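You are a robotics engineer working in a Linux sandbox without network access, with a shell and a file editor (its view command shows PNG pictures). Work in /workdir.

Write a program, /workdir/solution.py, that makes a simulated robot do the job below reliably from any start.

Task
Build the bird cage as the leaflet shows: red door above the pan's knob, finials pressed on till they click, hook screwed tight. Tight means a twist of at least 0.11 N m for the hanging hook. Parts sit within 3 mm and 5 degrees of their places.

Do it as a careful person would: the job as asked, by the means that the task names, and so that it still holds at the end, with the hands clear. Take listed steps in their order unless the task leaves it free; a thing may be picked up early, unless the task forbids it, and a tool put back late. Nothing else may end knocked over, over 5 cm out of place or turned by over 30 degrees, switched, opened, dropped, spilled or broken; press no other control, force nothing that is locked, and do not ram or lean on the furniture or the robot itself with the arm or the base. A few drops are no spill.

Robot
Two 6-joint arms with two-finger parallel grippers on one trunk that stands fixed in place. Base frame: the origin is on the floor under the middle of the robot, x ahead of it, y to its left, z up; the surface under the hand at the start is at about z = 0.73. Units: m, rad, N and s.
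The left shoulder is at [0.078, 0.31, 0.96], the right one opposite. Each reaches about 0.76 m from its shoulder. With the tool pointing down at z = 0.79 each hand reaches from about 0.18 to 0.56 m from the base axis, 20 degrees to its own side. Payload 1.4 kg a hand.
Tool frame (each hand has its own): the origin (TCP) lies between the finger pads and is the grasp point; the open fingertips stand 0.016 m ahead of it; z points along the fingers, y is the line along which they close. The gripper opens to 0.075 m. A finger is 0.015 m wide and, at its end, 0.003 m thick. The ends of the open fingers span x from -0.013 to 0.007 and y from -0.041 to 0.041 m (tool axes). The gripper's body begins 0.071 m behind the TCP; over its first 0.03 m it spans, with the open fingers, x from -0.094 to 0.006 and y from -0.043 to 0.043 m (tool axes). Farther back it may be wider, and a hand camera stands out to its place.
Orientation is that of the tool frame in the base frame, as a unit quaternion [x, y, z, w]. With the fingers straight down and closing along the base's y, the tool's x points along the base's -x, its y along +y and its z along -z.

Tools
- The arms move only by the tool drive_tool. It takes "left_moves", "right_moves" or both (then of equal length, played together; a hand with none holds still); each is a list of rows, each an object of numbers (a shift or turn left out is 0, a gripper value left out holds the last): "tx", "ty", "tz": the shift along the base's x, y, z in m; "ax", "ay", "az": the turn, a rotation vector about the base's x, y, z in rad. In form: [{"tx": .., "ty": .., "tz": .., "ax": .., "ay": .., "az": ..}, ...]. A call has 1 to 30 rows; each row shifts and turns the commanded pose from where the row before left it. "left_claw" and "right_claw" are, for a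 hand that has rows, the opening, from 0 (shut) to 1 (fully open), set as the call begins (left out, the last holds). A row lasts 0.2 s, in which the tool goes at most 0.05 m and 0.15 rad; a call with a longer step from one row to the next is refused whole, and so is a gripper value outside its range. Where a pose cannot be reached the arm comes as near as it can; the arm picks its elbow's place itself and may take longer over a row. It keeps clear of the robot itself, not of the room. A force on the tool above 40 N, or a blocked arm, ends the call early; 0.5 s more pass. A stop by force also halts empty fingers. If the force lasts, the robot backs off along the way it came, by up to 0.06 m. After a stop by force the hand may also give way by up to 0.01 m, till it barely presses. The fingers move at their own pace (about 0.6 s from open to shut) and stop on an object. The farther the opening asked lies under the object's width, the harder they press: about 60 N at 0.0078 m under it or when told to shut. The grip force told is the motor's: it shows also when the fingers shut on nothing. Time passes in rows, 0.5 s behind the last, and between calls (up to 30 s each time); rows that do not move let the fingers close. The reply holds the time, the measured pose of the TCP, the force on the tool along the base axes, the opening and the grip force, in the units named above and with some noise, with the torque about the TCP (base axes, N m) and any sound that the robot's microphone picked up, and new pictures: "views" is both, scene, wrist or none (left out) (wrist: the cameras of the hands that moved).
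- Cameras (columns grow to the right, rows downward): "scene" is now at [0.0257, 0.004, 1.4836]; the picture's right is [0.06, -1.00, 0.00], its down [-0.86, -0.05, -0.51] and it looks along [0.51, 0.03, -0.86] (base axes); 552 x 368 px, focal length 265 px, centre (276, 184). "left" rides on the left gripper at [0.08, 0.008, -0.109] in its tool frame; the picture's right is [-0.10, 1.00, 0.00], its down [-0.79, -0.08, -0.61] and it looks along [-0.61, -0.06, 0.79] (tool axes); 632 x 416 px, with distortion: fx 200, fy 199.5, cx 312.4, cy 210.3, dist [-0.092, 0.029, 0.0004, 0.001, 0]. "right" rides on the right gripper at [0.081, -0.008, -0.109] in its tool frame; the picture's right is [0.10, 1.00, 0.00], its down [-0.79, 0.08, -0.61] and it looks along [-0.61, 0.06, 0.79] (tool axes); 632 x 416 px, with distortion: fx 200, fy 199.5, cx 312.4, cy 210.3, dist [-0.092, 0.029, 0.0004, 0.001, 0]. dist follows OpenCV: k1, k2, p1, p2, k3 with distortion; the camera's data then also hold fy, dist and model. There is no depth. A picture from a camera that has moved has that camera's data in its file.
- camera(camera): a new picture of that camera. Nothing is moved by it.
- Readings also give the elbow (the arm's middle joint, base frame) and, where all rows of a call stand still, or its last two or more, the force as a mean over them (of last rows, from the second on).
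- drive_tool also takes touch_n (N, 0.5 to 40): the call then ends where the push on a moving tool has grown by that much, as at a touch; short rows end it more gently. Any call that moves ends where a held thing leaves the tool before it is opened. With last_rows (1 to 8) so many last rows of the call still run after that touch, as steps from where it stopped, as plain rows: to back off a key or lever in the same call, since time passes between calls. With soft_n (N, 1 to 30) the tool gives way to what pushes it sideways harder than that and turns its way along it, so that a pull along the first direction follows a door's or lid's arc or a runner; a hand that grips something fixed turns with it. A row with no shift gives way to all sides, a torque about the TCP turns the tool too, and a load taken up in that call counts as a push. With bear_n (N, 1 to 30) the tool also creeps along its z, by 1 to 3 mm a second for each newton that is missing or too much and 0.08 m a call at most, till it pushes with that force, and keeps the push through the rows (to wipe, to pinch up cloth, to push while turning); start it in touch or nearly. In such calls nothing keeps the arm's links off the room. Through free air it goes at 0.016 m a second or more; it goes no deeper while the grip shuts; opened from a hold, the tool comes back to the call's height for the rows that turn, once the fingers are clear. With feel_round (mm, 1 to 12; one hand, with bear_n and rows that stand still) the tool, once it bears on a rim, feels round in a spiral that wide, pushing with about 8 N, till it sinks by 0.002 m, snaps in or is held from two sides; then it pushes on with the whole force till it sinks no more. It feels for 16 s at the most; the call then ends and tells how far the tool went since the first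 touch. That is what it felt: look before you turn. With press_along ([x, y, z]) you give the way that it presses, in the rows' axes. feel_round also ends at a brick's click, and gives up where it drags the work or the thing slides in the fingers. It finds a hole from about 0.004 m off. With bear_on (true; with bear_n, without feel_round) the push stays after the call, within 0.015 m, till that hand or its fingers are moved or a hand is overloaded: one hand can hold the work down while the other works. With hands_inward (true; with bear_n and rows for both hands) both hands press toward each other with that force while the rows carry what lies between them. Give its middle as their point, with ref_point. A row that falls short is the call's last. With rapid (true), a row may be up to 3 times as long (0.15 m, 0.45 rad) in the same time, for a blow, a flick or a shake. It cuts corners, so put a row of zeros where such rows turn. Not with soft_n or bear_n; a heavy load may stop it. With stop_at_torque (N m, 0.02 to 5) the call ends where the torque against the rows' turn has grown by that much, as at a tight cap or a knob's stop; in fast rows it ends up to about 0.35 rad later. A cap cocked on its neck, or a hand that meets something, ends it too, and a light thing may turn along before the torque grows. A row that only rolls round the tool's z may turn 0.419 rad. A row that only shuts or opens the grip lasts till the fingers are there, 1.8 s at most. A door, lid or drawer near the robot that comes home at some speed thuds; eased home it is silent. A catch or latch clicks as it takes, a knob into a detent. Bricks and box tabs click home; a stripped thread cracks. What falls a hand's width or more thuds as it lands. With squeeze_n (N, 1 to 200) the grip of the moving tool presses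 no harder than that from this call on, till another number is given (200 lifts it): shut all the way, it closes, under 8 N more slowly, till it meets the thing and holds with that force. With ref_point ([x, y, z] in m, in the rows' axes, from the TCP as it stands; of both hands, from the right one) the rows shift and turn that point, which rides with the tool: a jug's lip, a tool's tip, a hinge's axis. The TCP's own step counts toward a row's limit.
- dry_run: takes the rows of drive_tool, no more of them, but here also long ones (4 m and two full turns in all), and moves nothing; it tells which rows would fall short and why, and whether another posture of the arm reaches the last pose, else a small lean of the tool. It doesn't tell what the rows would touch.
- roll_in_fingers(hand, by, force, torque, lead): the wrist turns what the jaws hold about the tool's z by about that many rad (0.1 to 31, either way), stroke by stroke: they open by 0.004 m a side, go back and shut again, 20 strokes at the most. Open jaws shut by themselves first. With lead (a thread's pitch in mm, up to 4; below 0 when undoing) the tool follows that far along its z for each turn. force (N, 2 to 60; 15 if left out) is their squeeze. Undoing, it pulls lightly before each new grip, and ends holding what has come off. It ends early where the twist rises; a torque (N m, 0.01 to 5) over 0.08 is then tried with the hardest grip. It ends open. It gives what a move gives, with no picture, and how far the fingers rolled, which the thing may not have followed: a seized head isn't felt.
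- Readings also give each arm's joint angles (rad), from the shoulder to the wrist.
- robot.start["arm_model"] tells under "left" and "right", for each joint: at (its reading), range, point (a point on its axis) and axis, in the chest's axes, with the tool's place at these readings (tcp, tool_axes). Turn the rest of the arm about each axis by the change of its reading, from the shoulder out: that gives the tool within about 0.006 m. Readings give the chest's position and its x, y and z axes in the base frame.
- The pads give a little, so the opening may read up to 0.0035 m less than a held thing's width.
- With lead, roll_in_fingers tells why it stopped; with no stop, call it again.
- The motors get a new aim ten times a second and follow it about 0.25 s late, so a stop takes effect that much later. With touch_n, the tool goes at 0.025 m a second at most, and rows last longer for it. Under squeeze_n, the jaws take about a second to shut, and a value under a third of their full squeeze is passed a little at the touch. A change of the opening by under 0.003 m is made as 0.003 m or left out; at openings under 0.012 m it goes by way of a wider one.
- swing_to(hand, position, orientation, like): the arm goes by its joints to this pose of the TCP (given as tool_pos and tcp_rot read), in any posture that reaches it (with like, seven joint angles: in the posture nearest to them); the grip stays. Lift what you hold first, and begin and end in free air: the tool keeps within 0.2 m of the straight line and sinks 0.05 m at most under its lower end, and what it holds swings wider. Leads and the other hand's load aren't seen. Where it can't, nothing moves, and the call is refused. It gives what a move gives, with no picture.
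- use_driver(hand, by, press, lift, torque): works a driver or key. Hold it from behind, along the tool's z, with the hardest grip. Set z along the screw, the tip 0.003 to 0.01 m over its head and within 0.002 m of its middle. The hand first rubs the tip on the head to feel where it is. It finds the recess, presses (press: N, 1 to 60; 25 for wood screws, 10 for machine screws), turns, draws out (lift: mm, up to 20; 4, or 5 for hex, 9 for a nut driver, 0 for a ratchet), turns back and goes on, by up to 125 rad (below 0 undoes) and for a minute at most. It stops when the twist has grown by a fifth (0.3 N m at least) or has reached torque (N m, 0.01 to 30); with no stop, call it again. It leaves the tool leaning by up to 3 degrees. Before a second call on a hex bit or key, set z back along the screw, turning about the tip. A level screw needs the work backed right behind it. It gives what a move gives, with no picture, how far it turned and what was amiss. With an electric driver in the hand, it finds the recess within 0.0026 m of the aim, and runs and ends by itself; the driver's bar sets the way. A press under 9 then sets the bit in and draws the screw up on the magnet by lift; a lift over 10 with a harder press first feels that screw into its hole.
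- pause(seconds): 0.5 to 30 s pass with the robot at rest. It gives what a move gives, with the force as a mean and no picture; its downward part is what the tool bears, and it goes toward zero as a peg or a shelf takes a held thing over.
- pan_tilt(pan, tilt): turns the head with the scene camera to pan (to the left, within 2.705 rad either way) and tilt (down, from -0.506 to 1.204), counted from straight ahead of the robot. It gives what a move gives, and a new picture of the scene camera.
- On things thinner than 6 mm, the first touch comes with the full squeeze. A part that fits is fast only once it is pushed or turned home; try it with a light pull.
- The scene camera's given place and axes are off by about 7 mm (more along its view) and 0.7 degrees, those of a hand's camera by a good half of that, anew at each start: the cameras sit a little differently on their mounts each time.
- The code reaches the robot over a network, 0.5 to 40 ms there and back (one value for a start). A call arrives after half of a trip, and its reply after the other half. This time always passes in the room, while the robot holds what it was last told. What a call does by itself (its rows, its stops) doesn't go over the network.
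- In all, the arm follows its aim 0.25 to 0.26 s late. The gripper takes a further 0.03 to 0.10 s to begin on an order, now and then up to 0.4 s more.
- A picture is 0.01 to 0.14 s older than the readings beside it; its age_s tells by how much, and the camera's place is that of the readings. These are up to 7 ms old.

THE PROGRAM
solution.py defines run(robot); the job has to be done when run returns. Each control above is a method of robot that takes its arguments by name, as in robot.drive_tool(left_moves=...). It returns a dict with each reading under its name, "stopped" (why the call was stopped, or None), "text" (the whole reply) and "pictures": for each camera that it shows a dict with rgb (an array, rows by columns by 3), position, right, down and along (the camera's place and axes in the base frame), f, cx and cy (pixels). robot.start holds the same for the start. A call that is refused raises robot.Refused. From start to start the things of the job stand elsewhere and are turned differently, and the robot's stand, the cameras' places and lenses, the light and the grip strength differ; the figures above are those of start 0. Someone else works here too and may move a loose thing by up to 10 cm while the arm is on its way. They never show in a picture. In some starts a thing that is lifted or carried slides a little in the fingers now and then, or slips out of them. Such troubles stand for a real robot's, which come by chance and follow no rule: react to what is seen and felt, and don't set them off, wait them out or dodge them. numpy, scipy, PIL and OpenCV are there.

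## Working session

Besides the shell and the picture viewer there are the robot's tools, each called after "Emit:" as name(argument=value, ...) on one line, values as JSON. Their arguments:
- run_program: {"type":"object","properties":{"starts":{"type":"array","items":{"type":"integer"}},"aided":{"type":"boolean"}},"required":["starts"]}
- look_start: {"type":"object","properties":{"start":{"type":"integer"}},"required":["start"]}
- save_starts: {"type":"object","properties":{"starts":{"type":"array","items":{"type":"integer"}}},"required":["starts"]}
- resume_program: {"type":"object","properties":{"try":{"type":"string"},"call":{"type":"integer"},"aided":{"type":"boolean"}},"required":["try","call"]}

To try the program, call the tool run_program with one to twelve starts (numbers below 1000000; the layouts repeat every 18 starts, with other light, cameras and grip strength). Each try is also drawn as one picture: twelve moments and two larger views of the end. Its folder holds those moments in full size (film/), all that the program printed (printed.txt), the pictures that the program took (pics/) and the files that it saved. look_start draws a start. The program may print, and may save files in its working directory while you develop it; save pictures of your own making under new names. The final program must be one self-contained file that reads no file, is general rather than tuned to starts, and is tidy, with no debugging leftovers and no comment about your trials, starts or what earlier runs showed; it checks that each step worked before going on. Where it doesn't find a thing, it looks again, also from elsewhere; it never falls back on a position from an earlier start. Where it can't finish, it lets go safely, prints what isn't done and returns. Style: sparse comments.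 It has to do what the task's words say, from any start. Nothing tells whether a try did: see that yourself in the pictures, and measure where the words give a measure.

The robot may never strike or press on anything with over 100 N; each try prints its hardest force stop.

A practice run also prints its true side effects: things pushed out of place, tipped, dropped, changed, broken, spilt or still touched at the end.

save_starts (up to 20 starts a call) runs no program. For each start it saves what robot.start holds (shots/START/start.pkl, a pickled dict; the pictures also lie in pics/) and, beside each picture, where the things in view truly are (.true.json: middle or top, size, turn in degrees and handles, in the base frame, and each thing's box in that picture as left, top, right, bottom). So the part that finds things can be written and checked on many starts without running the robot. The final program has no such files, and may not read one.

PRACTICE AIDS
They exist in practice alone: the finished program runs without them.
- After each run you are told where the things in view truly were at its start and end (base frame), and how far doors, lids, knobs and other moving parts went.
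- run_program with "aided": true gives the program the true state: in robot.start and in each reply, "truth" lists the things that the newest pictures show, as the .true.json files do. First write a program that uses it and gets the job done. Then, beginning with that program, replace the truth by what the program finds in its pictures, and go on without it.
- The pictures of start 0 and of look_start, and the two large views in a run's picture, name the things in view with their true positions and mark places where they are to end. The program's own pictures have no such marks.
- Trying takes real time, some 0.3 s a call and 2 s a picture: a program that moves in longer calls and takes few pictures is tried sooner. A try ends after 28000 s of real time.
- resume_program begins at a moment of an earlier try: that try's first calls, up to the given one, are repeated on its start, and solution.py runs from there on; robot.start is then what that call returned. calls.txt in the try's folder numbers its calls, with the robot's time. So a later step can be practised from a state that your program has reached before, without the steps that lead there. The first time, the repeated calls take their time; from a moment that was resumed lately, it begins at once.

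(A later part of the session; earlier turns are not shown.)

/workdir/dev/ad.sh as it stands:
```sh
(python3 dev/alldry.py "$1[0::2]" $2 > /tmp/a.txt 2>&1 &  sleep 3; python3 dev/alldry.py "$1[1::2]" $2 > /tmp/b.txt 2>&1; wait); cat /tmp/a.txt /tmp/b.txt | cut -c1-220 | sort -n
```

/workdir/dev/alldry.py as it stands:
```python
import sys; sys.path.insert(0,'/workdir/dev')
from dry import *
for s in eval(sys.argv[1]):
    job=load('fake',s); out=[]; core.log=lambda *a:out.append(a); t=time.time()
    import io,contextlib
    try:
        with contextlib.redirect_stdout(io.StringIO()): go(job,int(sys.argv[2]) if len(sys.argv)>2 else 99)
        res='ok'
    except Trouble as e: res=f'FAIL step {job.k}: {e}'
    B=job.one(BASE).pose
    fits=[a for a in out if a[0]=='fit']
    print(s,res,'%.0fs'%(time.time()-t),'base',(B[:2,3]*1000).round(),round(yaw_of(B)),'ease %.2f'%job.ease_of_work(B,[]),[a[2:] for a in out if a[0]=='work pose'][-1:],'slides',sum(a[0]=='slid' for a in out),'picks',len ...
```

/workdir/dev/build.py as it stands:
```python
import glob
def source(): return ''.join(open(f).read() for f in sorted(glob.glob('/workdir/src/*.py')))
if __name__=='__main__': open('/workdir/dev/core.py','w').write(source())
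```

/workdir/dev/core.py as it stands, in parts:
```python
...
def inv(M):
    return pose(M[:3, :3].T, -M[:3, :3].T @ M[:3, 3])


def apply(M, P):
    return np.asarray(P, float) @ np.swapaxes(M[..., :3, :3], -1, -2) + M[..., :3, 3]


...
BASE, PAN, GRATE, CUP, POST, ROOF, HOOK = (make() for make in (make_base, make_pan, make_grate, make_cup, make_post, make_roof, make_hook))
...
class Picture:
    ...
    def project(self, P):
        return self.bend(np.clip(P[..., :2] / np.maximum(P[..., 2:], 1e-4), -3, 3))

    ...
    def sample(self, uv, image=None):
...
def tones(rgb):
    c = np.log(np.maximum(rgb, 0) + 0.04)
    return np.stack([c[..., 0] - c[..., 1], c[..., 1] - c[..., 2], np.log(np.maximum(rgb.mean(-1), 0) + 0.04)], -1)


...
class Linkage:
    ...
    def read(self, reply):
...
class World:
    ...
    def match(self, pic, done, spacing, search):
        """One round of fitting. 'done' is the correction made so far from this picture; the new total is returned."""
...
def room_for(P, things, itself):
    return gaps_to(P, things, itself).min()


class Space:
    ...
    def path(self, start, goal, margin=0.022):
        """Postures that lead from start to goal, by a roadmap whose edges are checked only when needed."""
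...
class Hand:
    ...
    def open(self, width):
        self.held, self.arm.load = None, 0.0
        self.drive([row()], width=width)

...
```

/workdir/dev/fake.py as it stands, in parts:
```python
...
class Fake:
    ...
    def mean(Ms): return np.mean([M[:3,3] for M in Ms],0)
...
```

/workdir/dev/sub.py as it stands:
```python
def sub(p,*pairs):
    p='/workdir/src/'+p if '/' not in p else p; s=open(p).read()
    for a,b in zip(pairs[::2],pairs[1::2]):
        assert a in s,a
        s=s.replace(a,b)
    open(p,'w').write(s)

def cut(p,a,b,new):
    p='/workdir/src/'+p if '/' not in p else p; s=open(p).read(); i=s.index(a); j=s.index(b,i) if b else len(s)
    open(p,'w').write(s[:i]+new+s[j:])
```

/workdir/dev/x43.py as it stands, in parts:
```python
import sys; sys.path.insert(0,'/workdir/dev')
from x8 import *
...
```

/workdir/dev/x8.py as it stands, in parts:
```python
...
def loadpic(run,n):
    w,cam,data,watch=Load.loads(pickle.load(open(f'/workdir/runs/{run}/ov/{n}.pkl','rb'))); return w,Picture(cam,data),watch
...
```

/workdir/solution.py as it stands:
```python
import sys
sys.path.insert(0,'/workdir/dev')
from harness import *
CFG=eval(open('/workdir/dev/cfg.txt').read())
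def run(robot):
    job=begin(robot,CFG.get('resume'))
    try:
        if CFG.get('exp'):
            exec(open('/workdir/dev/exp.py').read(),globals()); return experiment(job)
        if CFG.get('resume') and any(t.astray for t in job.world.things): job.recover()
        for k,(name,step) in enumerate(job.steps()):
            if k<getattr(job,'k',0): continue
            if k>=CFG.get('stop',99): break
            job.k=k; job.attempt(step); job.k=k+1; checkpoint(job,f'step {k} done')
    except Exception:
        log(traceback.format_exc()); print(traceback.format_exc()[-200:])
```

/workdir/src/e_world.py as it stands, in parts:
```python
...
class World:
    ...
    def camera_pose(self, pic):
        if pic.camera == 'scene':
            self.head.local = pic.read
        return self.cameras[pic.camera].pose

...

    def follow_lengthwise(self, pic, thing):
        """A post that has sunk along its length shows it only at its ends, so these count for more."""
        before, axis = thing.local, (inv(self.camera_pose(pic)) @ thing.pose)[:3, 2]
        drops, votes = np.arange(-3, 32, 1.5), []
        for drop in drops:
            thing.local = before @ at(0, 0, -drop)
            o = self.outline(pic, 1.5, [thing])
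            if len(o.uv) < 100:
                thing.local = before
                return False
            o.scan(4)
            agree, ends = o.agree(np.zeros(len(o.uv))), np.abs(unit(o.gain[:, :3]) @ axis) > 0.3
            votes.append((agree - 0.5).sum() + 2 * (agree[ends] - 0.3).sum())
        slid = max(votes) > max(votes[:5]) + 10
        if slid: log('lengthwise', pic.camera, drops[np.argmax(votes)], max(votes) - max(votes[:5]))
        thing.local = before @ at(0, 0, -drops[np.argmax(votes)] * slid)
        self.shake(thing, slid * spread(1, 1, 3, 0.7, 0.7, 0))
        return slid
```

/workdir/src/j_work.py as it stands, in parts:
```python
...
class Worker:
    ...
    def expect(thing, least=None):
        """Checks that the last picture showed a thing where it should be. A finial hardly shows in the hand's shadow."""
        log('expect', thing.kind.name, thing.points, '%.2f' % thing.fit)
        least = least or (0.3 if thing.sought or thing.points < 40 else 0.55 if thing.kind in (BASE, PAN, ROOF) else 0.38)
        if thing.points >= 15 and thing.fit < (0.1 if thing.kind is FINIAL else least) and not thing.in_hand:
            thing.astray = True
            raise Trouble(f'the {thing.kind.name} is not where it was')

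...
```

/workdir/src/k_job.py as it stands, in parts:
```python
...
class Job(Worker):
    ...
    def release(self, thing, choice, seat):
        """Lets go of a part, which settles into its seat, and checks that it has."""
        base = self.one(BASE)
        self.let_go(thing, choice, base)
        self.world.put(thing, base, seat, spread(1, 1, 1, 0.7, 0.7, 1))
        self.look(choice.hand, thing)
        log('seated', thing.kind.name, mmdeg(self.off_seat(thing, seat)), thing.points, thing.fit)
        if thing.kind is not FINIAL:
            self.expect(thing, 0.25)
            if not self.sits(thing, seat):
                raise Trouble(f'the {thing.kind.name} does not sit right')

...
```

```bash
cd /workdir && sed -n 1,331p src/k_job.py
```

```text
# ---------------------------------------------------------------- the job

CORNERS = [(x, y) for y in (70, -70) for x in (90, -90)]
PAN_SEAT = at(0, -12.2, 8.2)
BOSS_TOP, STUD_TOP, PITCH = 46.8, 57.8, 1.0
TIGHT = 0.25
HEADINGS = np.array([pose(rz(a)) for a in range(0, 360, 5)])
SEATS = {
    GRATE: [at(0, 0, 38)],
    CUP: [at(40 * s, 0, 45) for s in SIGNS],
    POST: [at(x, y, 14.2) for x, y in CORNERS],
    SHORT: [at(90 * s, 0, 45.8, 90 * s) for s in SIGNS],
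    PERCH: [at(0, 28 * s, 137.1) for s in (1, -1)],
    LONG: [at(0, 70, 45.8)],
    DOOR: [at(0, -70, 45.8)],
    ROOF: [at(0, 0, 186.8)],
    FINIAL: [at(x, y, 195) for x, y in CORNERS],
    HOOK: [at(0, 0, 233.6)],
}


class WayIn:
    """How a part is led into its opening, one corner first. Sizes in mm, angles in degrees."""

    def __init__(self, corner, depth, lean=(0, 0), back=(0, 0), dip=2, above=5):
        self.corners = QUARTERS * np.r_[corner, 0] * MM
        self.lean, self.back = np.radians(np.r_[lean, 0]), np.r_[back, 0] * MM
        self.depth, self.dip, self.above = np.multiply((depth, dip, above), MM)

    def pose(self, corner, height, back, lean):
        """The part in the frame of its seat."""
        side = np.sign(corner)
        return pose(rot(lean * np.cross(UP, side * self.lean)), corner - back * side * self.back + (self.depth + height) * UP) @ shift(*-corner)


WAYS_IN = {
    GRATE: WayIn((76.2, 58.2), 7.8, (2.5, 3), (2, 2), 3),
    CUP: WayIn((11, 11), 9, (8.5, 8.5), (1.2, 1.2), 3),
    POST: WayIn((5.9, 5.9), 31.6, (9, 9), (2, 2), 2),
    SHORT: WayIn((63.5, 2.9), 139.7, (1.5, 10), (1, 1.5), 2),
    LONG: WayIn((83.5, 2.9), 139.7, (1.2, 10), (1, 1.5), 2),
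    DOOR: WayIn((83.5, 2.9), 139.7, (1.2, 10), (1, 1.5), 2),
    ROOF: WayIn((90, 70), 20.4),
    FINIAL: WayIn((1, 1), 12.2),
}


def level(M):
    return pose(rz(yaw_of(M)), M[:3, 3])


def pan_drawn(out, up=0):
    return at(0, -out, up) @ PAN_SEAT


class Job(Worker):
    onlooker = site = None

    # ---- base and pan

    def pickups(self):
        """For the parts that are taken from beside the standing cage: balls that cover the hand at each good grip."""
        found = []
        for thing in self.world.of_kind(PERCH, ROOF):
            grips = self.grips[thing.kind]
            balls, sources = hand_balls(grips.opening), [(None, [thing.pose, moved(thing.pose, grips.lift * UP)])]
            tools = [[thing.pose @ moved(c.pose, d * c.away) for d in (0, 0.05)]
                     for hand in self.hands.values() for c in choices(hand, thing, grips, [], sources, enough=8)]
            if tools:
                found.append((np.array([[apply(T, balls[:, :3]) for T in pair] for pair in tools]), balls[:, 3]))
        return found

    def panel_heading(self):
        """1 or -1: which way along a short panel the left hand points when it takes it from the rack."""
        panel = self.one(SHORT).pose
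        return np.sign(panel[:3, 0] @ (panel[:3, 3] - self.hands['left'].arm.chain.foot))

    def ease_of_work(self, B, pickups):
        """Roughly how far the joints stay from their limits, and the hands from the cage, while it is built at B."""
        left, right = (self.hands[side].arm for side in ('left', 'right'))
        toward = self.grips[SHORT].frames[:, 0, 0] * self.panel_heading()

        def rooms(arm, kind, seats, G):
            T = np.array([B @ seat @ G for seat in seats])
            return np.minimum(*(joint_room(arm.reach(moved(T, h * UP))) for h in (0, self.grips[kind].entry + 0.025)))

        def room(arm, kind, seats, usable=...):
            return rooms(arm, kind, seats, self.grips[kind].poses[usable]).max()

        found = [room(left, POST, [seat]) for seat in SEATS[POST]] + [room(left, k, SEATS[k]) for k in (LONG, DOOR)]
        found += [room(right, FINIAL, [seat]) for seat in SEATS[FINIAL]] + [room(right, ROOF, SEATS[ROOF])]
        found += [max(min(room(left, SHORT, [a], toward > 0), room(right, SHORT, [b], toward < 0)) for a, b in (SEATS[SHORT], SEATS[SHORT][::-1]))]
        swings = [rooms(arm, HOOK, SEATS[HOOK][0] @ HEADINGS[::2], self.grips[HOOK].poses[:3]) for arm in (right, left)]
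        found += [0.15 + max(np.minimum(swing, np.roll(swing, span, 0)).max() for swing in swings[:hands]) for hands, span in ((1, 8), (2, 13))]
        for P, radii in pickups:
            gaps = CAGE.distance(apply(inv(B), P.reshape(-1, 3))).reshape(P.shape[:-1]) - radii
            found.append(0.1 + 30 * min(gaps.min((1, 2)).max(), 0.02))
        return min(found) + 0.3 * np.mean(np.minimum(found, 0.4))

    def panel_score(self, B):
        """Score of the worst grip that the panels would need with the base at B and the posts in it."""
        base, posts = self.one(BASE), self.world.of_kind(POST)
        left, right = self.hands.values()
        kept = [(t, t.parent, t.local) for t in [base] + posts]
        base.parent, base.local = None, B
        for post, seat in zip(posts, SEATS[POST]):
            post.parent, post.local = base, seat

        def score(kind, seat):
            panel, grips, targets = self.one(kind), self.grips[kind], self.targets(kind, seat, B)
            direct = choose([left], panel, grips, [panel.pose, moved(panel.pose, grips.lift * UP)], targets, enough=8)
            if direct and direct.score > 0.05:
                return direct.score
            relayed = choose([right], panel, grips, [], targets, enough=8)
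            return max(direct.score if direct else -1, relayed.score - 0.05 if relayed else -1)

        worst = min(score(kind, seat) for kind in (SHORT, LONG, DOOR) for seat in SEATS[kind])
        for thing, parent, local in kept:
            thing.parent, thing.local = parent, local
        return worst

    def slide_base(self, route):
        """Grips a wall of the base and slides it over the table, as far along a route as one grip allows."""
        base, world = self.one(BASE), self.world
        for count in range(len(route), 0, -1):
            if choice := choose(self.free_hands(), base, self.grips[BASE], [base.pose], [(None, route[:count][::-1])]):
                break
        else:
            raise Trouble('no hand can slide the base')
        hand = choice.hand
        self.park(self.other(hand))
        self.take(base, choice)
        try:
            for X in route[:count] + route[count - 1:count]:
                hand.line(X @ inv(level(base.pose)) @ hand.aimed, step=0.008, force=0 * UP)
                world.shake(base, spread(1, 1, 0.5, 0.7, 0.7, 1.5), choice.frame)
                world.tie(base, world.table, inv(world.table.pose) @ level(base.pose), spread(99, 99, 99, 0.2, 0.2, 99))
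                hand.look(base)
                log('slid', mmdeg(untwist(inv(X) @ base.pose)), hand.force)
                if np.linalg.norm((hand.aimed - hand.pose)[:3, 3]) > 0.03:
                    raise Trouble('the base is stuck')
        finally:
            hand.line(hand.pose, force=0 * UP)
            place = level(inv(world.table.pose) @ base.pose)
            world.put(base, world.table, moved(place, -place[2, 3] * UP), spread(3, 3, 0.2, 0.1, 0.1, 2))
            hand.leave(choice)
        hand.look(*(t for t in world.things if t.rides_on(base)))
        self.expect(base)

    def pan_has_way(self, B, floor):
        """Whether the pan could be slid into a base that stands at B."""
        poses = np.array([B @ pan_drawn(out) for out in (34, 95, 158)])
        reach = max(joint_room(hand.arm.reach(poses[:, None] @ self.grips[PAN].poses)).min(0).max() for hand in self.hands.values())
        return reach > 0.12 and floor.room(np.concatenate([apply(X, PAN.points) for X in poses])) > 0.006

    def turn_base(self):
        """Makes the base's slot face free table."""
        base = self.one(BASE)
        for _ in range(5):
            lane, floor = Floor(self.world, base, self.front, [self.one(PAN)]), Floor(self.world, base, self.front)
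            if abs(wrap(yaw_of(base.pose) + 90)) < 20 and self.pan_has_way(base.pose, lane):
                return
            nodes = (node for _, node in floor.explore() if floor.nodes[node, 3] == 270 and self.pan_has_way(floor.pose(node), lane))
            node = next(nodes, None)
            if node is None:
                break
            self.slide_base(floor.route(node))
        raise Trouble('there is no room to slide the pan in')

    def bring_base_near(self):
        """Slides the base to where both hands can work on it. If the grate lies in the way, one hand takes it early."""
        self.make_sure(SHORT)
        base, grate, pickups = self.one(BASE), self.one(GRATE), self.pickups()

        @cache
        def rough(x, y, yaw):
            return self.ease_of_work(pose(rz(yaw), (x, y, TABLE_Z)), pickups)

        @cache
        def ease(x, y, yaw):
            return rough(x, y, yaw) + min(self.panel_score(pose(rz(yaw), (x, y, TABLE_Z))) - 0.1, 0)

        def best(*ignored):
            floor, found = Floor(self.world, base, self.front, ignored), (-9, 0)
            places = [(2e-5 * effort, node, tuple(floor.nodes[node, [0, 1, 3]])) for effort, node in floor.explore()]
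            places = [(rough(*p) - cost, cost, node, p) for cost, node, p in places if p[0] < 0.48 and abs(p[1]) < 0.13 and abs(p[2] - 270) < 20]
            for bound, cost, node, place in sorted(places, reverse=True)[:120]:
                if bound > found[0]:
                    found = max(found, (ease(*place) - cost, node))
            return *found, floor

        for _ in range(5):
            (gain, node, floor), (more, other, wider) = best(), best(grate)
            now = ease(*base.pose[:2, 3], yaw_of(base.pose))
            log('work pose', floor.nodes[node] * 1000, round(gain, 2), round(more, 2), round(now, 2))
            if more > gain + 0.08 and gain < 0.4:
                self.park(self.fetch(grate, self.targets(GRATE, SEATS[GRATE][0], wider.pose(other))).hand)
            elif gain > now + 0.06:
                self.slide_base(floor.route(node))
            else:
                break
        if ease(*base.pose[:2, 3], yaw_of(base.pose)) < -0.3:
            raise Trouble('the base cannot be brought within reach')
        self.site = level(base.pose)

    def keep_base_in_place(self):
        """Slides the base back if it has been pushed away, as long as a hand can get at its walls."""
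        base = self.one(BASE)
        off = untwist(inv(self.site) @ base.pose)
        if np.linalg.norm(off[:2]) < 0.03 and abs(off[5]) < np.radians(12):
            return
        count, floor = steps_between(base.pose, self.site, 0.04, 0.27), Floor(self.world, base, self.front)
        route = [between(base.pose, self.site, (k + 1) / count) for k in range(count)]
        log('base off', mmdeg(off), [round(floor.gap(X), 3) for X in route])
        if (min(map(floor.gap, route)) >= min(floor.gap(base.pose), 0.005) - 0.002
                and choose(self.free_hands(), base, self.grips[BASE], [base.pose], [(None, route[:1])])):
            self.one(PAN).seated = False
            self.slide_base(route)

    def fit_pan(self):
        base, pan = self.one(BASE), self.one(PAN)
        if not pan.in_hand:
            self.make_sure(BASE)
            self.turn_base()
        choice = self.fetch(pan, [(PAN_SEAT, [base.pose @ pan_drawn(*p) for p in ((34, 1), (95, 2), (158, 2), (158, 30))])])
        hand, aside = choice.hand, 0.0

        def tool(out, up):
            return base.pose @ shift(aside, 0, 0) @ pan_drawn(out, up) @ inv(pan.local)

        def goes_in(out, up):
            """The base slides under a few newtons, so a pan that catches shows only by lagging behind."""
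            hand.line(tool(out, up), step=0.005, touch_n=6, trust=0)
            lag = (tool(out, up) - hand.pose)[:3, 3] @ base.pose[:3, 1]
            if lag > 0.005:
                self.world.shake(base, spread(1, 10, 0, 0, 0, 1))
            hand.look(pan, base)
            log('pan off', mmdeg(self.off_seat(pan, pan_drawn(out))), 'lag %.1f' % (lag * 1000), base.fit)
            return self.off_seat(pan, pan_drawn(out))[1] > -0.007

        hand.travel(tool(158, 30))
        for up in (1.8, 3.3, 0.3, 1.8, -1.5, 5):
            hand.look(pan, base)
            self.expect(base)
            for out in (154, 150, 147, 144):
                hand.line(tool(out, up), trust=0.7)
                hand.look(pan, base)
                log('nose', (apply(inv(base.pose) @ pan.pose, [(-.074, .069, 0), (.074, .069, 0)]) * 1000 - (0, 0, 8.2)).ravel())
            if all(goes_in(*stage) for stage in ((126, up), (98, 1.5), (66, 1), (34, 1))):
                self.let_go(pan, choice, base)
                return hand.look(base, pan)
            # the corner that catches turns the base, which shows on which side it was
            aside = np.clip(aside + np.clip(0.06 * self.off_seat(pan, PAN_SEAT)[5], -0.002, 0.002), -0.005, 0.005)
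            hand.line(tool(158, 2), step=0.006)
            hand.doubt_grip(2)
        raise Trouble('the pan does not go into its slot')

    def push_pan(self):
        """Pushes the pan home by its knob with shut fingers."""
        base, pan, world = self.one(BASE), self.one(PAN), self.world
        poke = Grips(PAN, [((0, -106, 10), range(0, 360, 15))], (0, 15, 30, 45), 15, 6, 0, 0, 0, gap=0)
        choice = choose(self.free_hands(), pan, poke, [pan.pose], [(None, [base.pose @ pan_drawn(-10)])])
        if choice is None:
            raise Trouble("no hand reaches the pan's knob")
        hand = choice.hand
        self.park(self.other(hand))
        hand.travel(pan.pose @ moved(choice.pose, 0.04 * choice.away), width=0)
        hand.look(base, pan)
        hand.line(pan.pose @ choice.pose, step=0.008)
        gap = PAN.distance(apply(inv(pan.pose) @ hand.pose, hand_balls(0)[:, :3])).min()
        inward = base.pose[:3, 1]
        hand.line(moved(hand.pose, (gap - self.off_seat(pan, PAN_SEAT)[1] + 0.004) * inward), step=0.004, touch_n=6)
        world.shake(base, spread(2, 3, 0, 0, 0, 1))
        world.put(pan, base, PAN_SEAT, spread(1, 4, 0.3, 0.2, 0.2, 0.7))
        hand.line(moved(hand.pose, -0.01 * inward), moved(hand.pose, 0.05 * UP - 0.025 * inward))
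        hand.look(base, pan)
        self.expect(base)
        if pan.fit < 0.5:
            self.guess(hand.picture, pan, base, [pan_drawn(out) for out in range(0, 45, 8)], spread(1, 4, 0.3, 0.2, 0.2, 0.7))
        log('pan off', mmdeg(self.off_seat(pan, PAN_SEAT)))
        if pan.fit < 0.3 or self.off_seat(pan, PAN_SEAT)[1] < -0.002:
            raise Trouble('the pan is not home')
        pan.seated = base.seated = True

    # ---- parts that go in from above

    def off_seat(self, thing, seat):
        """Shift and turn of a part from its seat, in the axes of the base."""
        M = inv(self.one(BASE).pose) @ thing.pose
        return np.r_[M[:3, 3] - seat[:3, 3], rotvec(M[:3, :3] @ seat[:3, :3].T)]

    def look(self, hand, thing):
        for eye in (hand, self.onlooker):
            if eye:
                eye.look(self.one(BASE), thing)

    @staticmethod
    def targets(kind, seat, B):
        depth = WAYS_IN[kind].depth
        return [(seat @ turn, [moved(B @ seat @ turn, h * UP) for h in (depth / 30, depth / 2, depth + 0.03)]) for turn in kind.symmetries()]

    def fit(self, thing, seat):
        base, way = self.one(BASE), WAYS_IN[thing.kind]
        targets = self.targets(thing.kind, seat, base.pose)

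        def tool(height):
            return base.pose @ shift(0, 0, height) @ seat @ inv(thing.local)

        for _ in range(3):
            self.onlooker = None
            choice = self.fetch(thing, targets, push=30 * (thing.kind is FINIAL))
            hand, seat = choice.hand, choice.seat
            hand.travel(tool(way.depth + 0.03))
            self.look(hand, thing)
            if thing.kind in (SHORT, LONG, DOOR):
                self.call_onlooker(thing, choice)
            if not choice.has_slid(thing):
                break
        checkpoint(self, 'hover')
        for corner in (self.corners(thing, choice) * 6)[:6]:
            for near in (0.003, min(0.6 * way.depth, 0.012)) * self.lean_in(thing, choice, corner):
                hand.line(tool(0), step=0.005, force=-1.0 * UP, touch_n=5)
                self.look(hand, thing)
                log('down', mmdeg(self.off_seat(thing, seat)))
                off = self.off_seat(thing, seat)
                if self.press(hand) if thing.kind is FINIAL else off[2] < near and np.abs(off[:2]).max() < 0.006:
                    return self.release(thing, choice, seat)
            hand.line(tool(way.depth + 0.008), step=0.005)
        raise Trouble(f'the {thing.kind.name} does not go in')
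```

```bash
cd /workdir && export OMP_NUM_THREADS=1; ls runs | tail -50 | tr '\n' ' '; timeout 550 python3 dev/x43.py "029_start91 029_start94 026_start79" 2>&1 | awk '$4>3' | head -60
```

```text
025_start63 025_start64 025_start65 025_start66 025_start67 025_start68 025_start69 025_start70 025_start71 026_start72 026_start73 026_start74 026_start75 026_start76 026_start77 026_start78 026_start79 026_start80 026_start81 026_start82 026_start83 027_start82 028_start79 029_start84 029_start85 029_start86 029_start87 029_start88 029_start89 029_start90 029_start91 029_start92 029_start93 029_start94 029_start95 030_start92 031_start100 031_start101 031_start102 031_start103 031_start104 031_start105 031_start106 031_start107 031_start96 031_start97 031_start98 031_start99 032_start98 fake 029_start91 175  10.5  32.5   4   3   3   3  68  67  63  71  62  61  57 free
029_start91 177  13.5  50.9  -1  -1  -1  -1  -1  55  59  54  54  52  51 free
029_start91 201  19.5  23.8   4   4   6   8   5   5  14  30  29  35  52 free
029_start91 203  19.5  31.7  -1  -1  -1  -0  -1  -1   4  39  41  45  49 free
029_start91 205  19.5  29.8  -1  -1  -1  -1  -1  -1   1  30  38  50  55 free
029_start91 210  19.5   7.4  -1  -1  -1  -1  -1  -1   2  37  46  49  55 
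029_start91 212  18.0  15.4  -0  -1  -1  -0  -0  -0   1  38  52  44  57 
029_start91 214  19.5  16.9  -1  -0  -1  -1  -0  -1   1  34  39  42  55 
029_start91 217  18.0  27.8  -1  -2  -1  -2  -1  -1   2  35  33  46  56 free
029_start91 224  16.5  12.6  -1  -1  -1  -1  -1  -1   2  37  45  48  55 
029_start91 226  16.5  11.7  -1  -1  -1  -1  -1  -1   4  33  44  48  59 
029_start91 229  16.5  21.8  -1  -1  -1  -1  -1  -1   8  54  55  51  51 free
029_start91 234   4.5   3.4  -1  -1  -1  -0  -1  -0   4  46  46  51  55 
029_start91 236  16.5  16.1  -1  -1  -1  -1  -0   0   5  33  45  53  61 
029_start91 238  16.5  12.9  -1  -1  -1  -1  -0  -0   4  38  45  55  57 
029_start91 241  16.5  26.5  -0  -0  -0  -0  -0  -0   9  54  55  51  54 free
029_start91 246   4.5   4.8  -1  -1  -1  -1  -1  -1   6  36  50  56  66 
029_start91 248  16.5  15.8  -1  -1  -1  -1  -0  -0   6  32  40  49  70 
029_start91 250  16.5  12.7  -2  -1  -1  -0  -1  -1   7  37  53  57  62 
029_start91 253  16.5  19.2  -1  -1  -1  -1  -1  -1   7  22  42  53  56 free
029_start91 258  16.5   6.6   0   1   2   1   1   2  17  38  51  58  67 free
029_start91 261  16.5  17.1   1   2   3   2   2   2  12  37  38  51  66 free
029_start91 268  16.5  20.3   6   8   6   7   6   5  17  35  40  42  55 free
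029_start91 272  18.0  26.8   8   6   6   5   5   4  40  38  38  41  56 free
029_start91 276  19.5  28.0   6   9   7   7   6   6  36  29  42  41  54 free
029_start91 280  21.0  25.5   7   5   6   6   6   5  30  21  40  44  49 free
029_start91 284  21.0  23.6   4   6   7   5   6   5  26  28  34  35  55 free
029_start91 288  22.5  22.7   6   7   8   5   6   5  21  30  29  44  47 free
029_start91 296  21.0  22.6   5   4   5   8   6   6  17  34  33  42  51 free
029_start91 300  24.0  11.3   5   4   5   5   5   5  21  27  31  40  52 free
029_start91 304  22.5  24.0   5   5   6   6   5   7  15  24  24  36  52 free
029_start91 308  22.5  19.6   4   5   5   5   4   2   6  30  21  38  43 free
029_start91 312  22.5  30.2   5   5   4   4   5   4   5  26  30  37  37 free
029_start91 316  24.0  21.2   4   4   4   4   5   5   4  26  30  26  40 free
029_start91 324  22.5  28.3   4   4   4   4   5   5   5  27  27  25  32 free
029_start91 328  24.0  17.8   5   4   5   4   4   3   3  19  23  26  31 free
029_start91 340   6.0   8.8   4   4   4   4   3   4   4   4   3   3  26 free
029_start91 344  31.5  21.0   3   4   3   3   3   3   2   2   3   2  38 free
029_start91 352  31.5  29.1  -5  -5   1  -0   4   9   9   4   1  -1  24 free
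029_start94 199  22.5  58.2   3   4   2   0   5   3  -6  31  54  51  46 free
026_start79 202  22.5  53.6  49  68  63  57  63  57  50  52  51  59  57 free
026_start79 204  22.5  22.4  66  49  57  55  60  57  53  49  52  52  49 free
026_start79 209   9.0  21.4  53  65  59  59  55  60  54  54  52  56  54 
026_start79 211  21.0  41.4  55  62  59  64  56  57  51  49  52  55  51 
026_start79 213  21.0  41.7  56  66  58  58  52  65  62  62  53  51  48 
```

```bash
cd /workdir && cp -r src src_bak_031 && cat > /tmp/p.py <<'EOF'
import sys; sys.path.insert(0,'/workdir/dev')
from sub import *
cut('e_world.py','    def follow_lengthwise(self, pic, thing):','            thing.local = before @ at(0, 0, -drop)\n','''    def follow_lengthwise(self, pic, thing):
        """A post that has sunk along its length has left no wood where its top was, and only its ends show how far it went."""
        before, M = thing.local, inv(self.camera_pose(pic)) @ thing.pose
        eye, axis, depths = inv(M)[:2, 3], M[:3, 2], np.arange(2, 33, 3)
        face = np.r_[np.sign(eye) * (np.arange(2) == np.abs(eye).argmax()), 0]
        stripes = [10.7 * face + 7 * side * np.cross(UP, face) + np.outer(171 - depths, UP) for side in SIGNS]
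        wood = np.mean([tones(pic.sample(pic.project(apply(M, P * MM))))[:, 0] for P in stripes], 0) > 0.16
        drops, votes = np.arange(-3, depths[wood].min(initial=30) + 2, 1.5), []
        if len(drops) <= 5:
            return False
        for drop in drops:
''')
sub('e_world.py','slid = max(votes) > max(votes[:5]) + 10','slid = max(votes) > max(votes[:5]) + 6')
sub('k_job.py','self.expect(thing, 0.25)\n            if not self.sits','self.expect(thing, 0.5 if thing.kind is POST else 0.25)\n            if not self.sits')
EOF
cat dev/sub.py; python3 /tmp/p.py; sed -n '/def follow_lengthwise/,$p' src/e_world.py | head -40; grep -n "def expect" -A22 src/j_work.py
```

```text
def sub(p,*pairs):
    p='/workdir/src/'+p if '/' not in p else p; s=open(p).read()
    for a,b in zip(pairs[::2],pairs[1::2]):
        assert a in s,a
        s=s.replace(a,b)
    open(p,'w').write(s)

def cut(p,a,b,new):
    p='/workdir/src/'+p if '/' not in p else p; s=open(p).read(); i=s.index(a); j=s.index(b,i) if b else len(s)
    open(p,'w').write(s[:i]+new+s[j:])
    def follow_lengthwise(self, pic, thing):
        """A post that has sunk along its length has left no wood where its top was, and only its ends show how far it went."""
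        before, M = thing.local, inv(self.camera_pose(pic)) @ thing.pose
        eye, axis, depths = inv(M)[:2, 3], M[:3, 2], np.arange(2, 33, 3)
        face = np.r_[np.sign(eye) * (np.arange(2) == np.abs(eye).argmax()), 0]
        stripes = [10.7 * face + 7 * side * np.cross(UP, face) + np.outer(171 - depths, UP) for side in SIGNS]
        wood = np.mean([tones(pic.sample(pic.project(apply(M, P * MM))))[:, 0] for P in stripes], 0) > 0.16
        drops, votes = np.arange(-3, depths[wood].min(initial=30) + 2, 1.5), []
        if len(drops) <= 5:
            return False
        for drop in drops:
            thing.local = before @ at(0, 0, -drop)
            o = self.outline(pic, 1.5, [thing])
            if len(o.uv) < 100:
                thing.local = before
                return False
            o.scan(4)
            agree, ends = o.agree(np.zeros(len(o.uv))), np.abs(unit(o.gain[:, :3]) @ axis) > 0.3
            votes.append((agree - 0.5).sum() + 2 * (agree[ends] - 0.3).sum())
        slid = max(votes) > max(votes[:5]) + 6
        if slid: log('lengthwise', pic.camera, drops[np.argmax(votes)], max(votes) - max(votes[:5]))
        thing.local = before @ at(0, 0, -drops[np.argmax(votes)] * slid)
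        self.shake(thing, slid * spread(1, 1, 3, 0.7, 0.7, 0))
        return slid
399:    def expect(thing, least=None):
400-        """Checks that the last picture showed a thing where it should be. A finial hardly shows in the hand's shadow."""
401-        log('expect', thing.kind.name, thing.points, '%.2f' % thing.fit)
402-        least = least or (0.3 if thing.sought or thing.points < 40 else 0.55 if thing.kind in (BASE, PAN, ROOF) else 0.38)
403-        if thing.points >= 15 and thing.fit < (0.1 if thing.kind is FINIAL else least) and not thing.in_hand:
404-            thing.astray = True
405-            raise Trouble(f'the {thing.kind.name} is not where it was')
406-
407-    def set_down(self, thing, choice, parent, local):
408-        hand, place = choice.hand, parent.pose @ local
409-        hand.travel(moved(place, choice.grips.lift * UP) @ inv(thing.local))
410-        for x, y in ((0, 0), (0, 0), (1, 2), (-1, -2), (2, -1), (-2, 1)):
411-            hand.look(thing)
412-            place = parent.pose @ local @ at(x, y, 0)
413-            hand.line(*(moved(place, share * choice.grips.lift * UP) @ inv(thing.local) for share in (0.8, 0.15)), step=0.005, touch_n=5)
414-            hand.line(place @ inv(thing.local), step=0.004, force=-1.0 * UP)
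415-            above = extent([thing])[0][2] - apply(place, thing.kind.points)[:, 2].min()
416-            if above < 0.012 if parent is self.world.table else (thing.pose - place)[2, 3] < 0.007:
417-                return self.let_go(thing, choice, parent)
418-            hand.line(moved(place, 0.8 * choice.grips.lift * UP) @ inv(thing.local), step=0.008)
419-        raise Trouble(f'the {thing.kind.name} cannot be set down')
420-
421-    def let_go(self, thing, choice, parent):
```

```bash
cd /workdir && export OMP_NUM_THREADS=1; python3 dev/build.py; cat > dev/x44.py <<'EOF'
import sys; sys.path.insert(0,'/workdir/dev')
from x8 import *
for run in sys.argv[1].split():
    T=open(f'/workdir/runs/{run}/trace.txt').read()
    for n in map(int,re.findall(r'\[(\d+)\] see \w+ .* post:',T)):
        try: w,pic,watch=loadpic(run,n)
        except Exception as e: continue
        t=[t for t in watch if t.kind is POST][0]
        if not t.in_hand: continue
        w.match(pic,np.zeros(len(w.cov)),6,True)
        if room_for(apply(t.pose,t.kind.points),w.things,t)<=0: continue
        b=t.local.copy()
        if w.follow_lengthwise(pic,t): print(run,n,pic.camera,t.parent.side,'slid %.1f'%(-(inv(b)@t.local)[2,3]*1000),flush=True)
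EOF
nproc; for g in "029_start84 029_start85 029_start86 029_start87 029_start88 029_start89" "029_start90 029_start92 029_start93 029_start94 029_start95 032_start98" "026_start72 026_start73 026_start74 026_start75 026_start76 026_start77" "026_start78 026_start79 026_start80 026_start81 026_start82 026_start83"; do timeout 560 python3 dev/x44.py "$g" 2>&1 | grep -v '^\[' | tail -12 & done; wait
```

```text
1
lengthwise right 22.5 58.24893412786034
029_start94 199 right right slid 22.5
lengthwise left 4.5 6.08935857802264
026_start77 520 left left slid 4.5
lengthwise left 4.5 11.485352380884933
026_start77 523 left left slid 4.5
```

```bash
cd /workdir && sed -n 445,640p src/k_job.py
```

```text
    # ---- the hook

    def fit_hook(self, thing, seat):
        if thing.parent is not self.one(ROOF):
            self.start_thread(thing, seat)
        self.screw_down(thing)

    def watch_roof(self, hand, *things):
        """The cage stands loose, so a nut that binds can turn it."""
        base, roof = self.one(BASE), self.one(ROOF)
        hand.look(*things, roof)
        if roof.fit < 0.5:
            places = [base.local @ at(0, 0, 0, yaw) for yaw in range(-80, 81, 8)]
            self.guess(hand.picture, base, self.world.table, places, spread(4, 4, 0.2, 0.1, 0.1, 3), 0.5)

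    def start_thread(self, thing, seat):
        """Sets the nut on the stud and turns it under a light push until it has sunk onto the thread."""
        base, roof = self.one(BASE), self.one(ROOF)
        targets = [(X, [base.pose @ X @ at(0, 0, h, yaw) for h, yaw in ((0, 0), (30, 0), (0, -40), (0, -80))])
                   for X in seat @ at(0, 0, 11) @ HEADINGS[::3]]
        choice = self.fetch(thing, targets)
        hand, yaw = choice.hand, yaw_of(base.pose @ choice.seat)

        def tool(height, turn):
            return roof.pose @ at(0, 0, height, yaw - yaw_of(roof.pose) - turn) @ inv(thing.local)

        hand.travel(tool(STUD_TOP + 30, 0))
        hand.look(thing, roof)
        checkpoint(self, 'hover')
        for _ in range(5):
            hand.line(tool(STUD_TOP + 5, 0), step=0.008)
            self.watch_roof(hand, thing)
            hand.line(tool(STUD_TOP - 1, 0), step=0.003, force=-1.0 * UP)
            hand.line(*(tool(STUD_TOP - 3, turn) for turn in (20, 40, 60, 40, 20, 0, 20, 40, 60, 80)), force=-1.5 * UP)
            self.watch_roof(hand, thing)
            M = inv(roof.pose) @ thing.pose
            log('thread', M[:3, 3] * 1000)
            if M[2, 3] < (STUD_TOP - 2.8) * MM and np.linalg.norm(M[:2, 3]) < 0.003:
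                hand.line(hand.pose, force=0 * UP)
                self.world.put(thing, roof, at(0, 0, M[2, 3] / MM, yaw_of(M)), spread(0.2, 0.2, 0.7, 0.2, 0.2, 3))
                return hand.leave(choice)
            hand.line(*(tool(M[2, 3] / MM, turn) for turn in (60, 40, 20, 0)))
        raise Trouble('the hook does not go onto its stud')

    def widest_swing(self, thing):
        """The hand and the grip that can turn the hook farthest in one stroke, and the headings that they reach."""
        grips, found = self.grips[HOOK], []
        for hand, index in product(self.hands.values(), range(3)):
            axis = self.one(ROOF).pose @ shift(0, 0, thing.local[2, 3])
            reached = np.tile(joint_room(hand.arm.reach(axis @ HEADINGS @ grips.poses[index])) > 0.08, 2)
            first = np.argmax(reached[1:] & ~reached[:-1]) + 1
            headings = 5 * (first + np.arange(min(np.argmin(reached[first:]), 34)))
            found.append((len(headings), Choice(hand, grips, index, None, 0), headings))
        _, choice, headings = max(found, key=lambda f: f[0])
        if len(headings) < 25:
            raise Trouble('no hand has room to turn the hook')
        return choice, headings

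    def screw_down(self, thing):
        """Turns the nut in strokes, taking it each time with its ring along the fingers, until it is tight."""
        roof, world, (choice, headings) = self.one(ROOF), self.world, self.widest_swing(thing)
        hand, middle = choice.hand, np.median(headings)

        def tool(heading):
            return roof.pose @ at(0, 0, thing.local[2, 3] / MM, heading) @ choice.pose

        def heading():
            return middle + wrap(yaw_of(inv(roof.pose) @ hand.pose @ inv(choice.pose)) - middle)

        def arc(end):
            return [tool(a) for a in np.linspace(heading(), end, 8)[1:]]

        def along_ring(within):
            return headings[np.abs(wrap(headings - yaw_of(thing.local), 180)) < within]

        self.park(self.other(hand))
        away = rz(yaw_of(roof.pose) + middle) @ choice.away
        hand.travel(moved(tool(middle), 0.06 * away), width=choice.grips.opening)
        for back in (0.025, 0):
            hand.look(roof)
            hand.line(moved(tool(middle), back * away), step=0.008)
        snug = False
        for _ in range(60):
            self.watch_roof(hand)
            log('screw', thing.local[:3, 3] * 1000, round(yaw_of(thing.local)), thing.fit, snug)
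            if thing.fit < 0.3:
                thing.astray = True
                raise Trouble('the hook has come off its stud')
            hand.line(*arc(along_ring(33)[-1]), turn=0.13)
            hand.shut(200 if snug else 20)
            start, twist = heading(), 0.0
            if snug:
                for k, end in enumerate(np.arange(start - 2, max(start - 32, headings[0]), -2)):
                    hand.line(tool(end), force=0 * UP)
                    twist = hand.torque[2]
                    log('  twist', k, twist)
                    if twist > TIGHT or (k > 3 and twist < 0.05):
                        break
                snug = twist >= 0.05
            else:
                push = 1.5 if thing.local[2, 3] > (STUD_TOP - 5) * MM else 0
                snug = not hand.line(*arc(headings[0]), turn=0.1, force=-push * UP, stop_at_torque=0.11)
            hand.line(hand.pose, force=0 * UP)
            turned = start - heading()
            thing.local = thing.local @ at(0, 0, -PITCH * turned / 360, -turned)
            world.shake(thing, spread(0, 0, 0.2, 0, 0, 8))
            hand.open(choice.grips.opening)
            if twist > TIGHT:
                hand.look(roof)
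                log('tight', thing.local[:3, 3] * 1000, twist)
                hand.leave(choice)
                if thing.local[2, 3] < (BOSS_TOP + 2) * MM:
                    return
                raise Trouble('the hook binds before it is down')
        raise Trouble('the hook does not get tight')

    # ---- the whole job

    def fit_next(self, kind, seat):
        """Fits the part of this kind that is under way, else the loose one nearest to the middle. One that is boxed in comes last."""
        self.onlooker = None
        if kind not in (FINIAL, HOOK):
            self.keep_base_in_place()
        if not self.one(PAN).seated:
            self.push_pan()
        if kind is LONG:
            self.make_sure(kind)
        loose = [t for t in self.world.of_kind(kind) if not t.seated]
        thing = min(loose, key=lambda t: (not (t.in_hand or t.rides_on(self.one(BASE))), t.stuck, t.home is None, abs(t.pose[1, 3])))
        if thing.in_hand or kind in (FINIAL, HOOK) or not self.sits(thing, seat):
            {PERCH: self.fit_perch, HOOK: self.fit_hook}.get(kind, self.fit)(thing, seat)
        thing.seated = True

    def steps(self):
        yield 'finding the kit', self.survey
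        yield 'the pan', self.fit_pan
        yield 'pushing the pan home', self.push_pan
        yield 'bringing the base within reach', self.bring_base_near
        yield 'the pan, which creeps as the base slides', self.push_pan
        for kind, seats in SEATS.items():
            for k, seat in enumerate(seats):
                yield f'{kind.name} {k + 1} of {len(seats)}', partial(self.fit_next, kind, seat)
        yield 'taking the hands clear', self.park_both

    def attempt(self, step):
        self.world.berth = 0.0
        for tries_left in range(6, -1, -1):
            try:
                if tries_left < 6:
                    self.recover()
                if self.world.fences:
                    self.notice_changes()
                return step()
            except Trouble as trouble:
                log('TROUBLE', trouble)
                checkpoint(self, 'trouble')
                if not tries_left:
                    raise

    def give_up(self):
        """Puts back what the hands hold and takes them clear."""
        for hand in self.hands.values():
            with suppress(Trouble):
                if hand.held:
                    self.put_back(hand)
            with suppress(Trouble):
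                if hand.held:
                    hand.line(moved(hand.pose, (TABLE_Z - hand.held.pose[2, 3]) * UP), step=0.005, touch_n=3)
            with suppress(Trouble):
                hand.open(OPEN_WIDTH)
                self.park(hand)


def run(robot):
    job = Job(robot)
    steps = list(job.steps())
    for k, (_, step) in enumerate(steps):
        try:
            job.attempt(step)
        except Exception as trouble:
            job.give_up()
            print(f'Stopped: {trouble}. Not done: ' + ', '.join(name for name, _ in steps[k:]))
            return
    print('The bird cage is built.')
```

```bash
cd /workdir && export OMP_NUM_THREADS=1; timeout 570 bash dev/ad.sh "[0,7]" 2>&1 | tail -8; python3 dev/final.py /workdir/solution.py; cp solution.py dev/final_033.py; wc -l solution.py; python3 -c "import ast;ast.parse(open('/workdir/solution.py').read())"; grep -n "log(\|checkpoint\|tell(" solution.py | head
```

```text
0 ok 15s base [410.  50.] -82 ease 0.42 [(np.float64(0.3), np.float64(0.3), np.float64(0.3))] slides 6 picks 20  told 2 relays 1 low []
7 ok 15s base [380. -50.] -90 ease 0.44 [(np.float64(0.42), np.float64(0.42), np.float64(0.42))] slides 10 picks 20 early told 2 relays 1 low []
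unused: ['run']
lines 2912 over 130: 46 over 120: 102 max 152
2912 solution.py
409:# log(R/G), log(G/B), log brightness against the table: means, then spreads
441:        tone = np.log(px[:, :2] / px[:, 1:])
476:    c = np.log(np.maximum(rgb, 0) + 0.04)
477:    return np.stack([c[..., 0] - c[..., 1], c[..., 1] - c[..., 2], np.log(np.maximum(rgb.mean(-1), 0) + 0.04)], -1)
1162:            scores.append(np.exp(np.log(value @ (groups / groups.sum(0)) + 0.03) @ groups.mean(0)))
1732:                score = rough[target, index] + 0.15 * np.log(np.minimum(both, 0.012) / 0.012).sum()
```

```bash
cd /workdir && ls runs/031_start100; python3 - <<'EOF'
import glob
print(sorted(glob.glob('/workdir/runs/031_start100/film/*')))
EOF
```

```text
calls.txt
film
film.png
pics
printed.txt
solution.py
['/workdir/runs/031_start100/film/00_0s.png', '/workdir/runs/031_start100/film/01_53s.png', '/workdir/runs/031_start100/film/02_114s.png', '/workdir/runs/031_start100/film/03_187s.png', '/workdir/runs/031_start100/film/04_270s.png', '/workdir/runs/031_start100/film/05_394s.png', '/workdir/runs/031_start100/film/06_558s.png', '/workdir/runs/031_start100/film/07_645s.png', '/workdir/runs/031_start100/film/08_758s.png', '/workdir/runs/031_start100/film/09_862s.png', '/workdir/runs/031_start100/film/10_1079s.png', '/workdir/runs/031_start100/film/11_1239s.png']
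```

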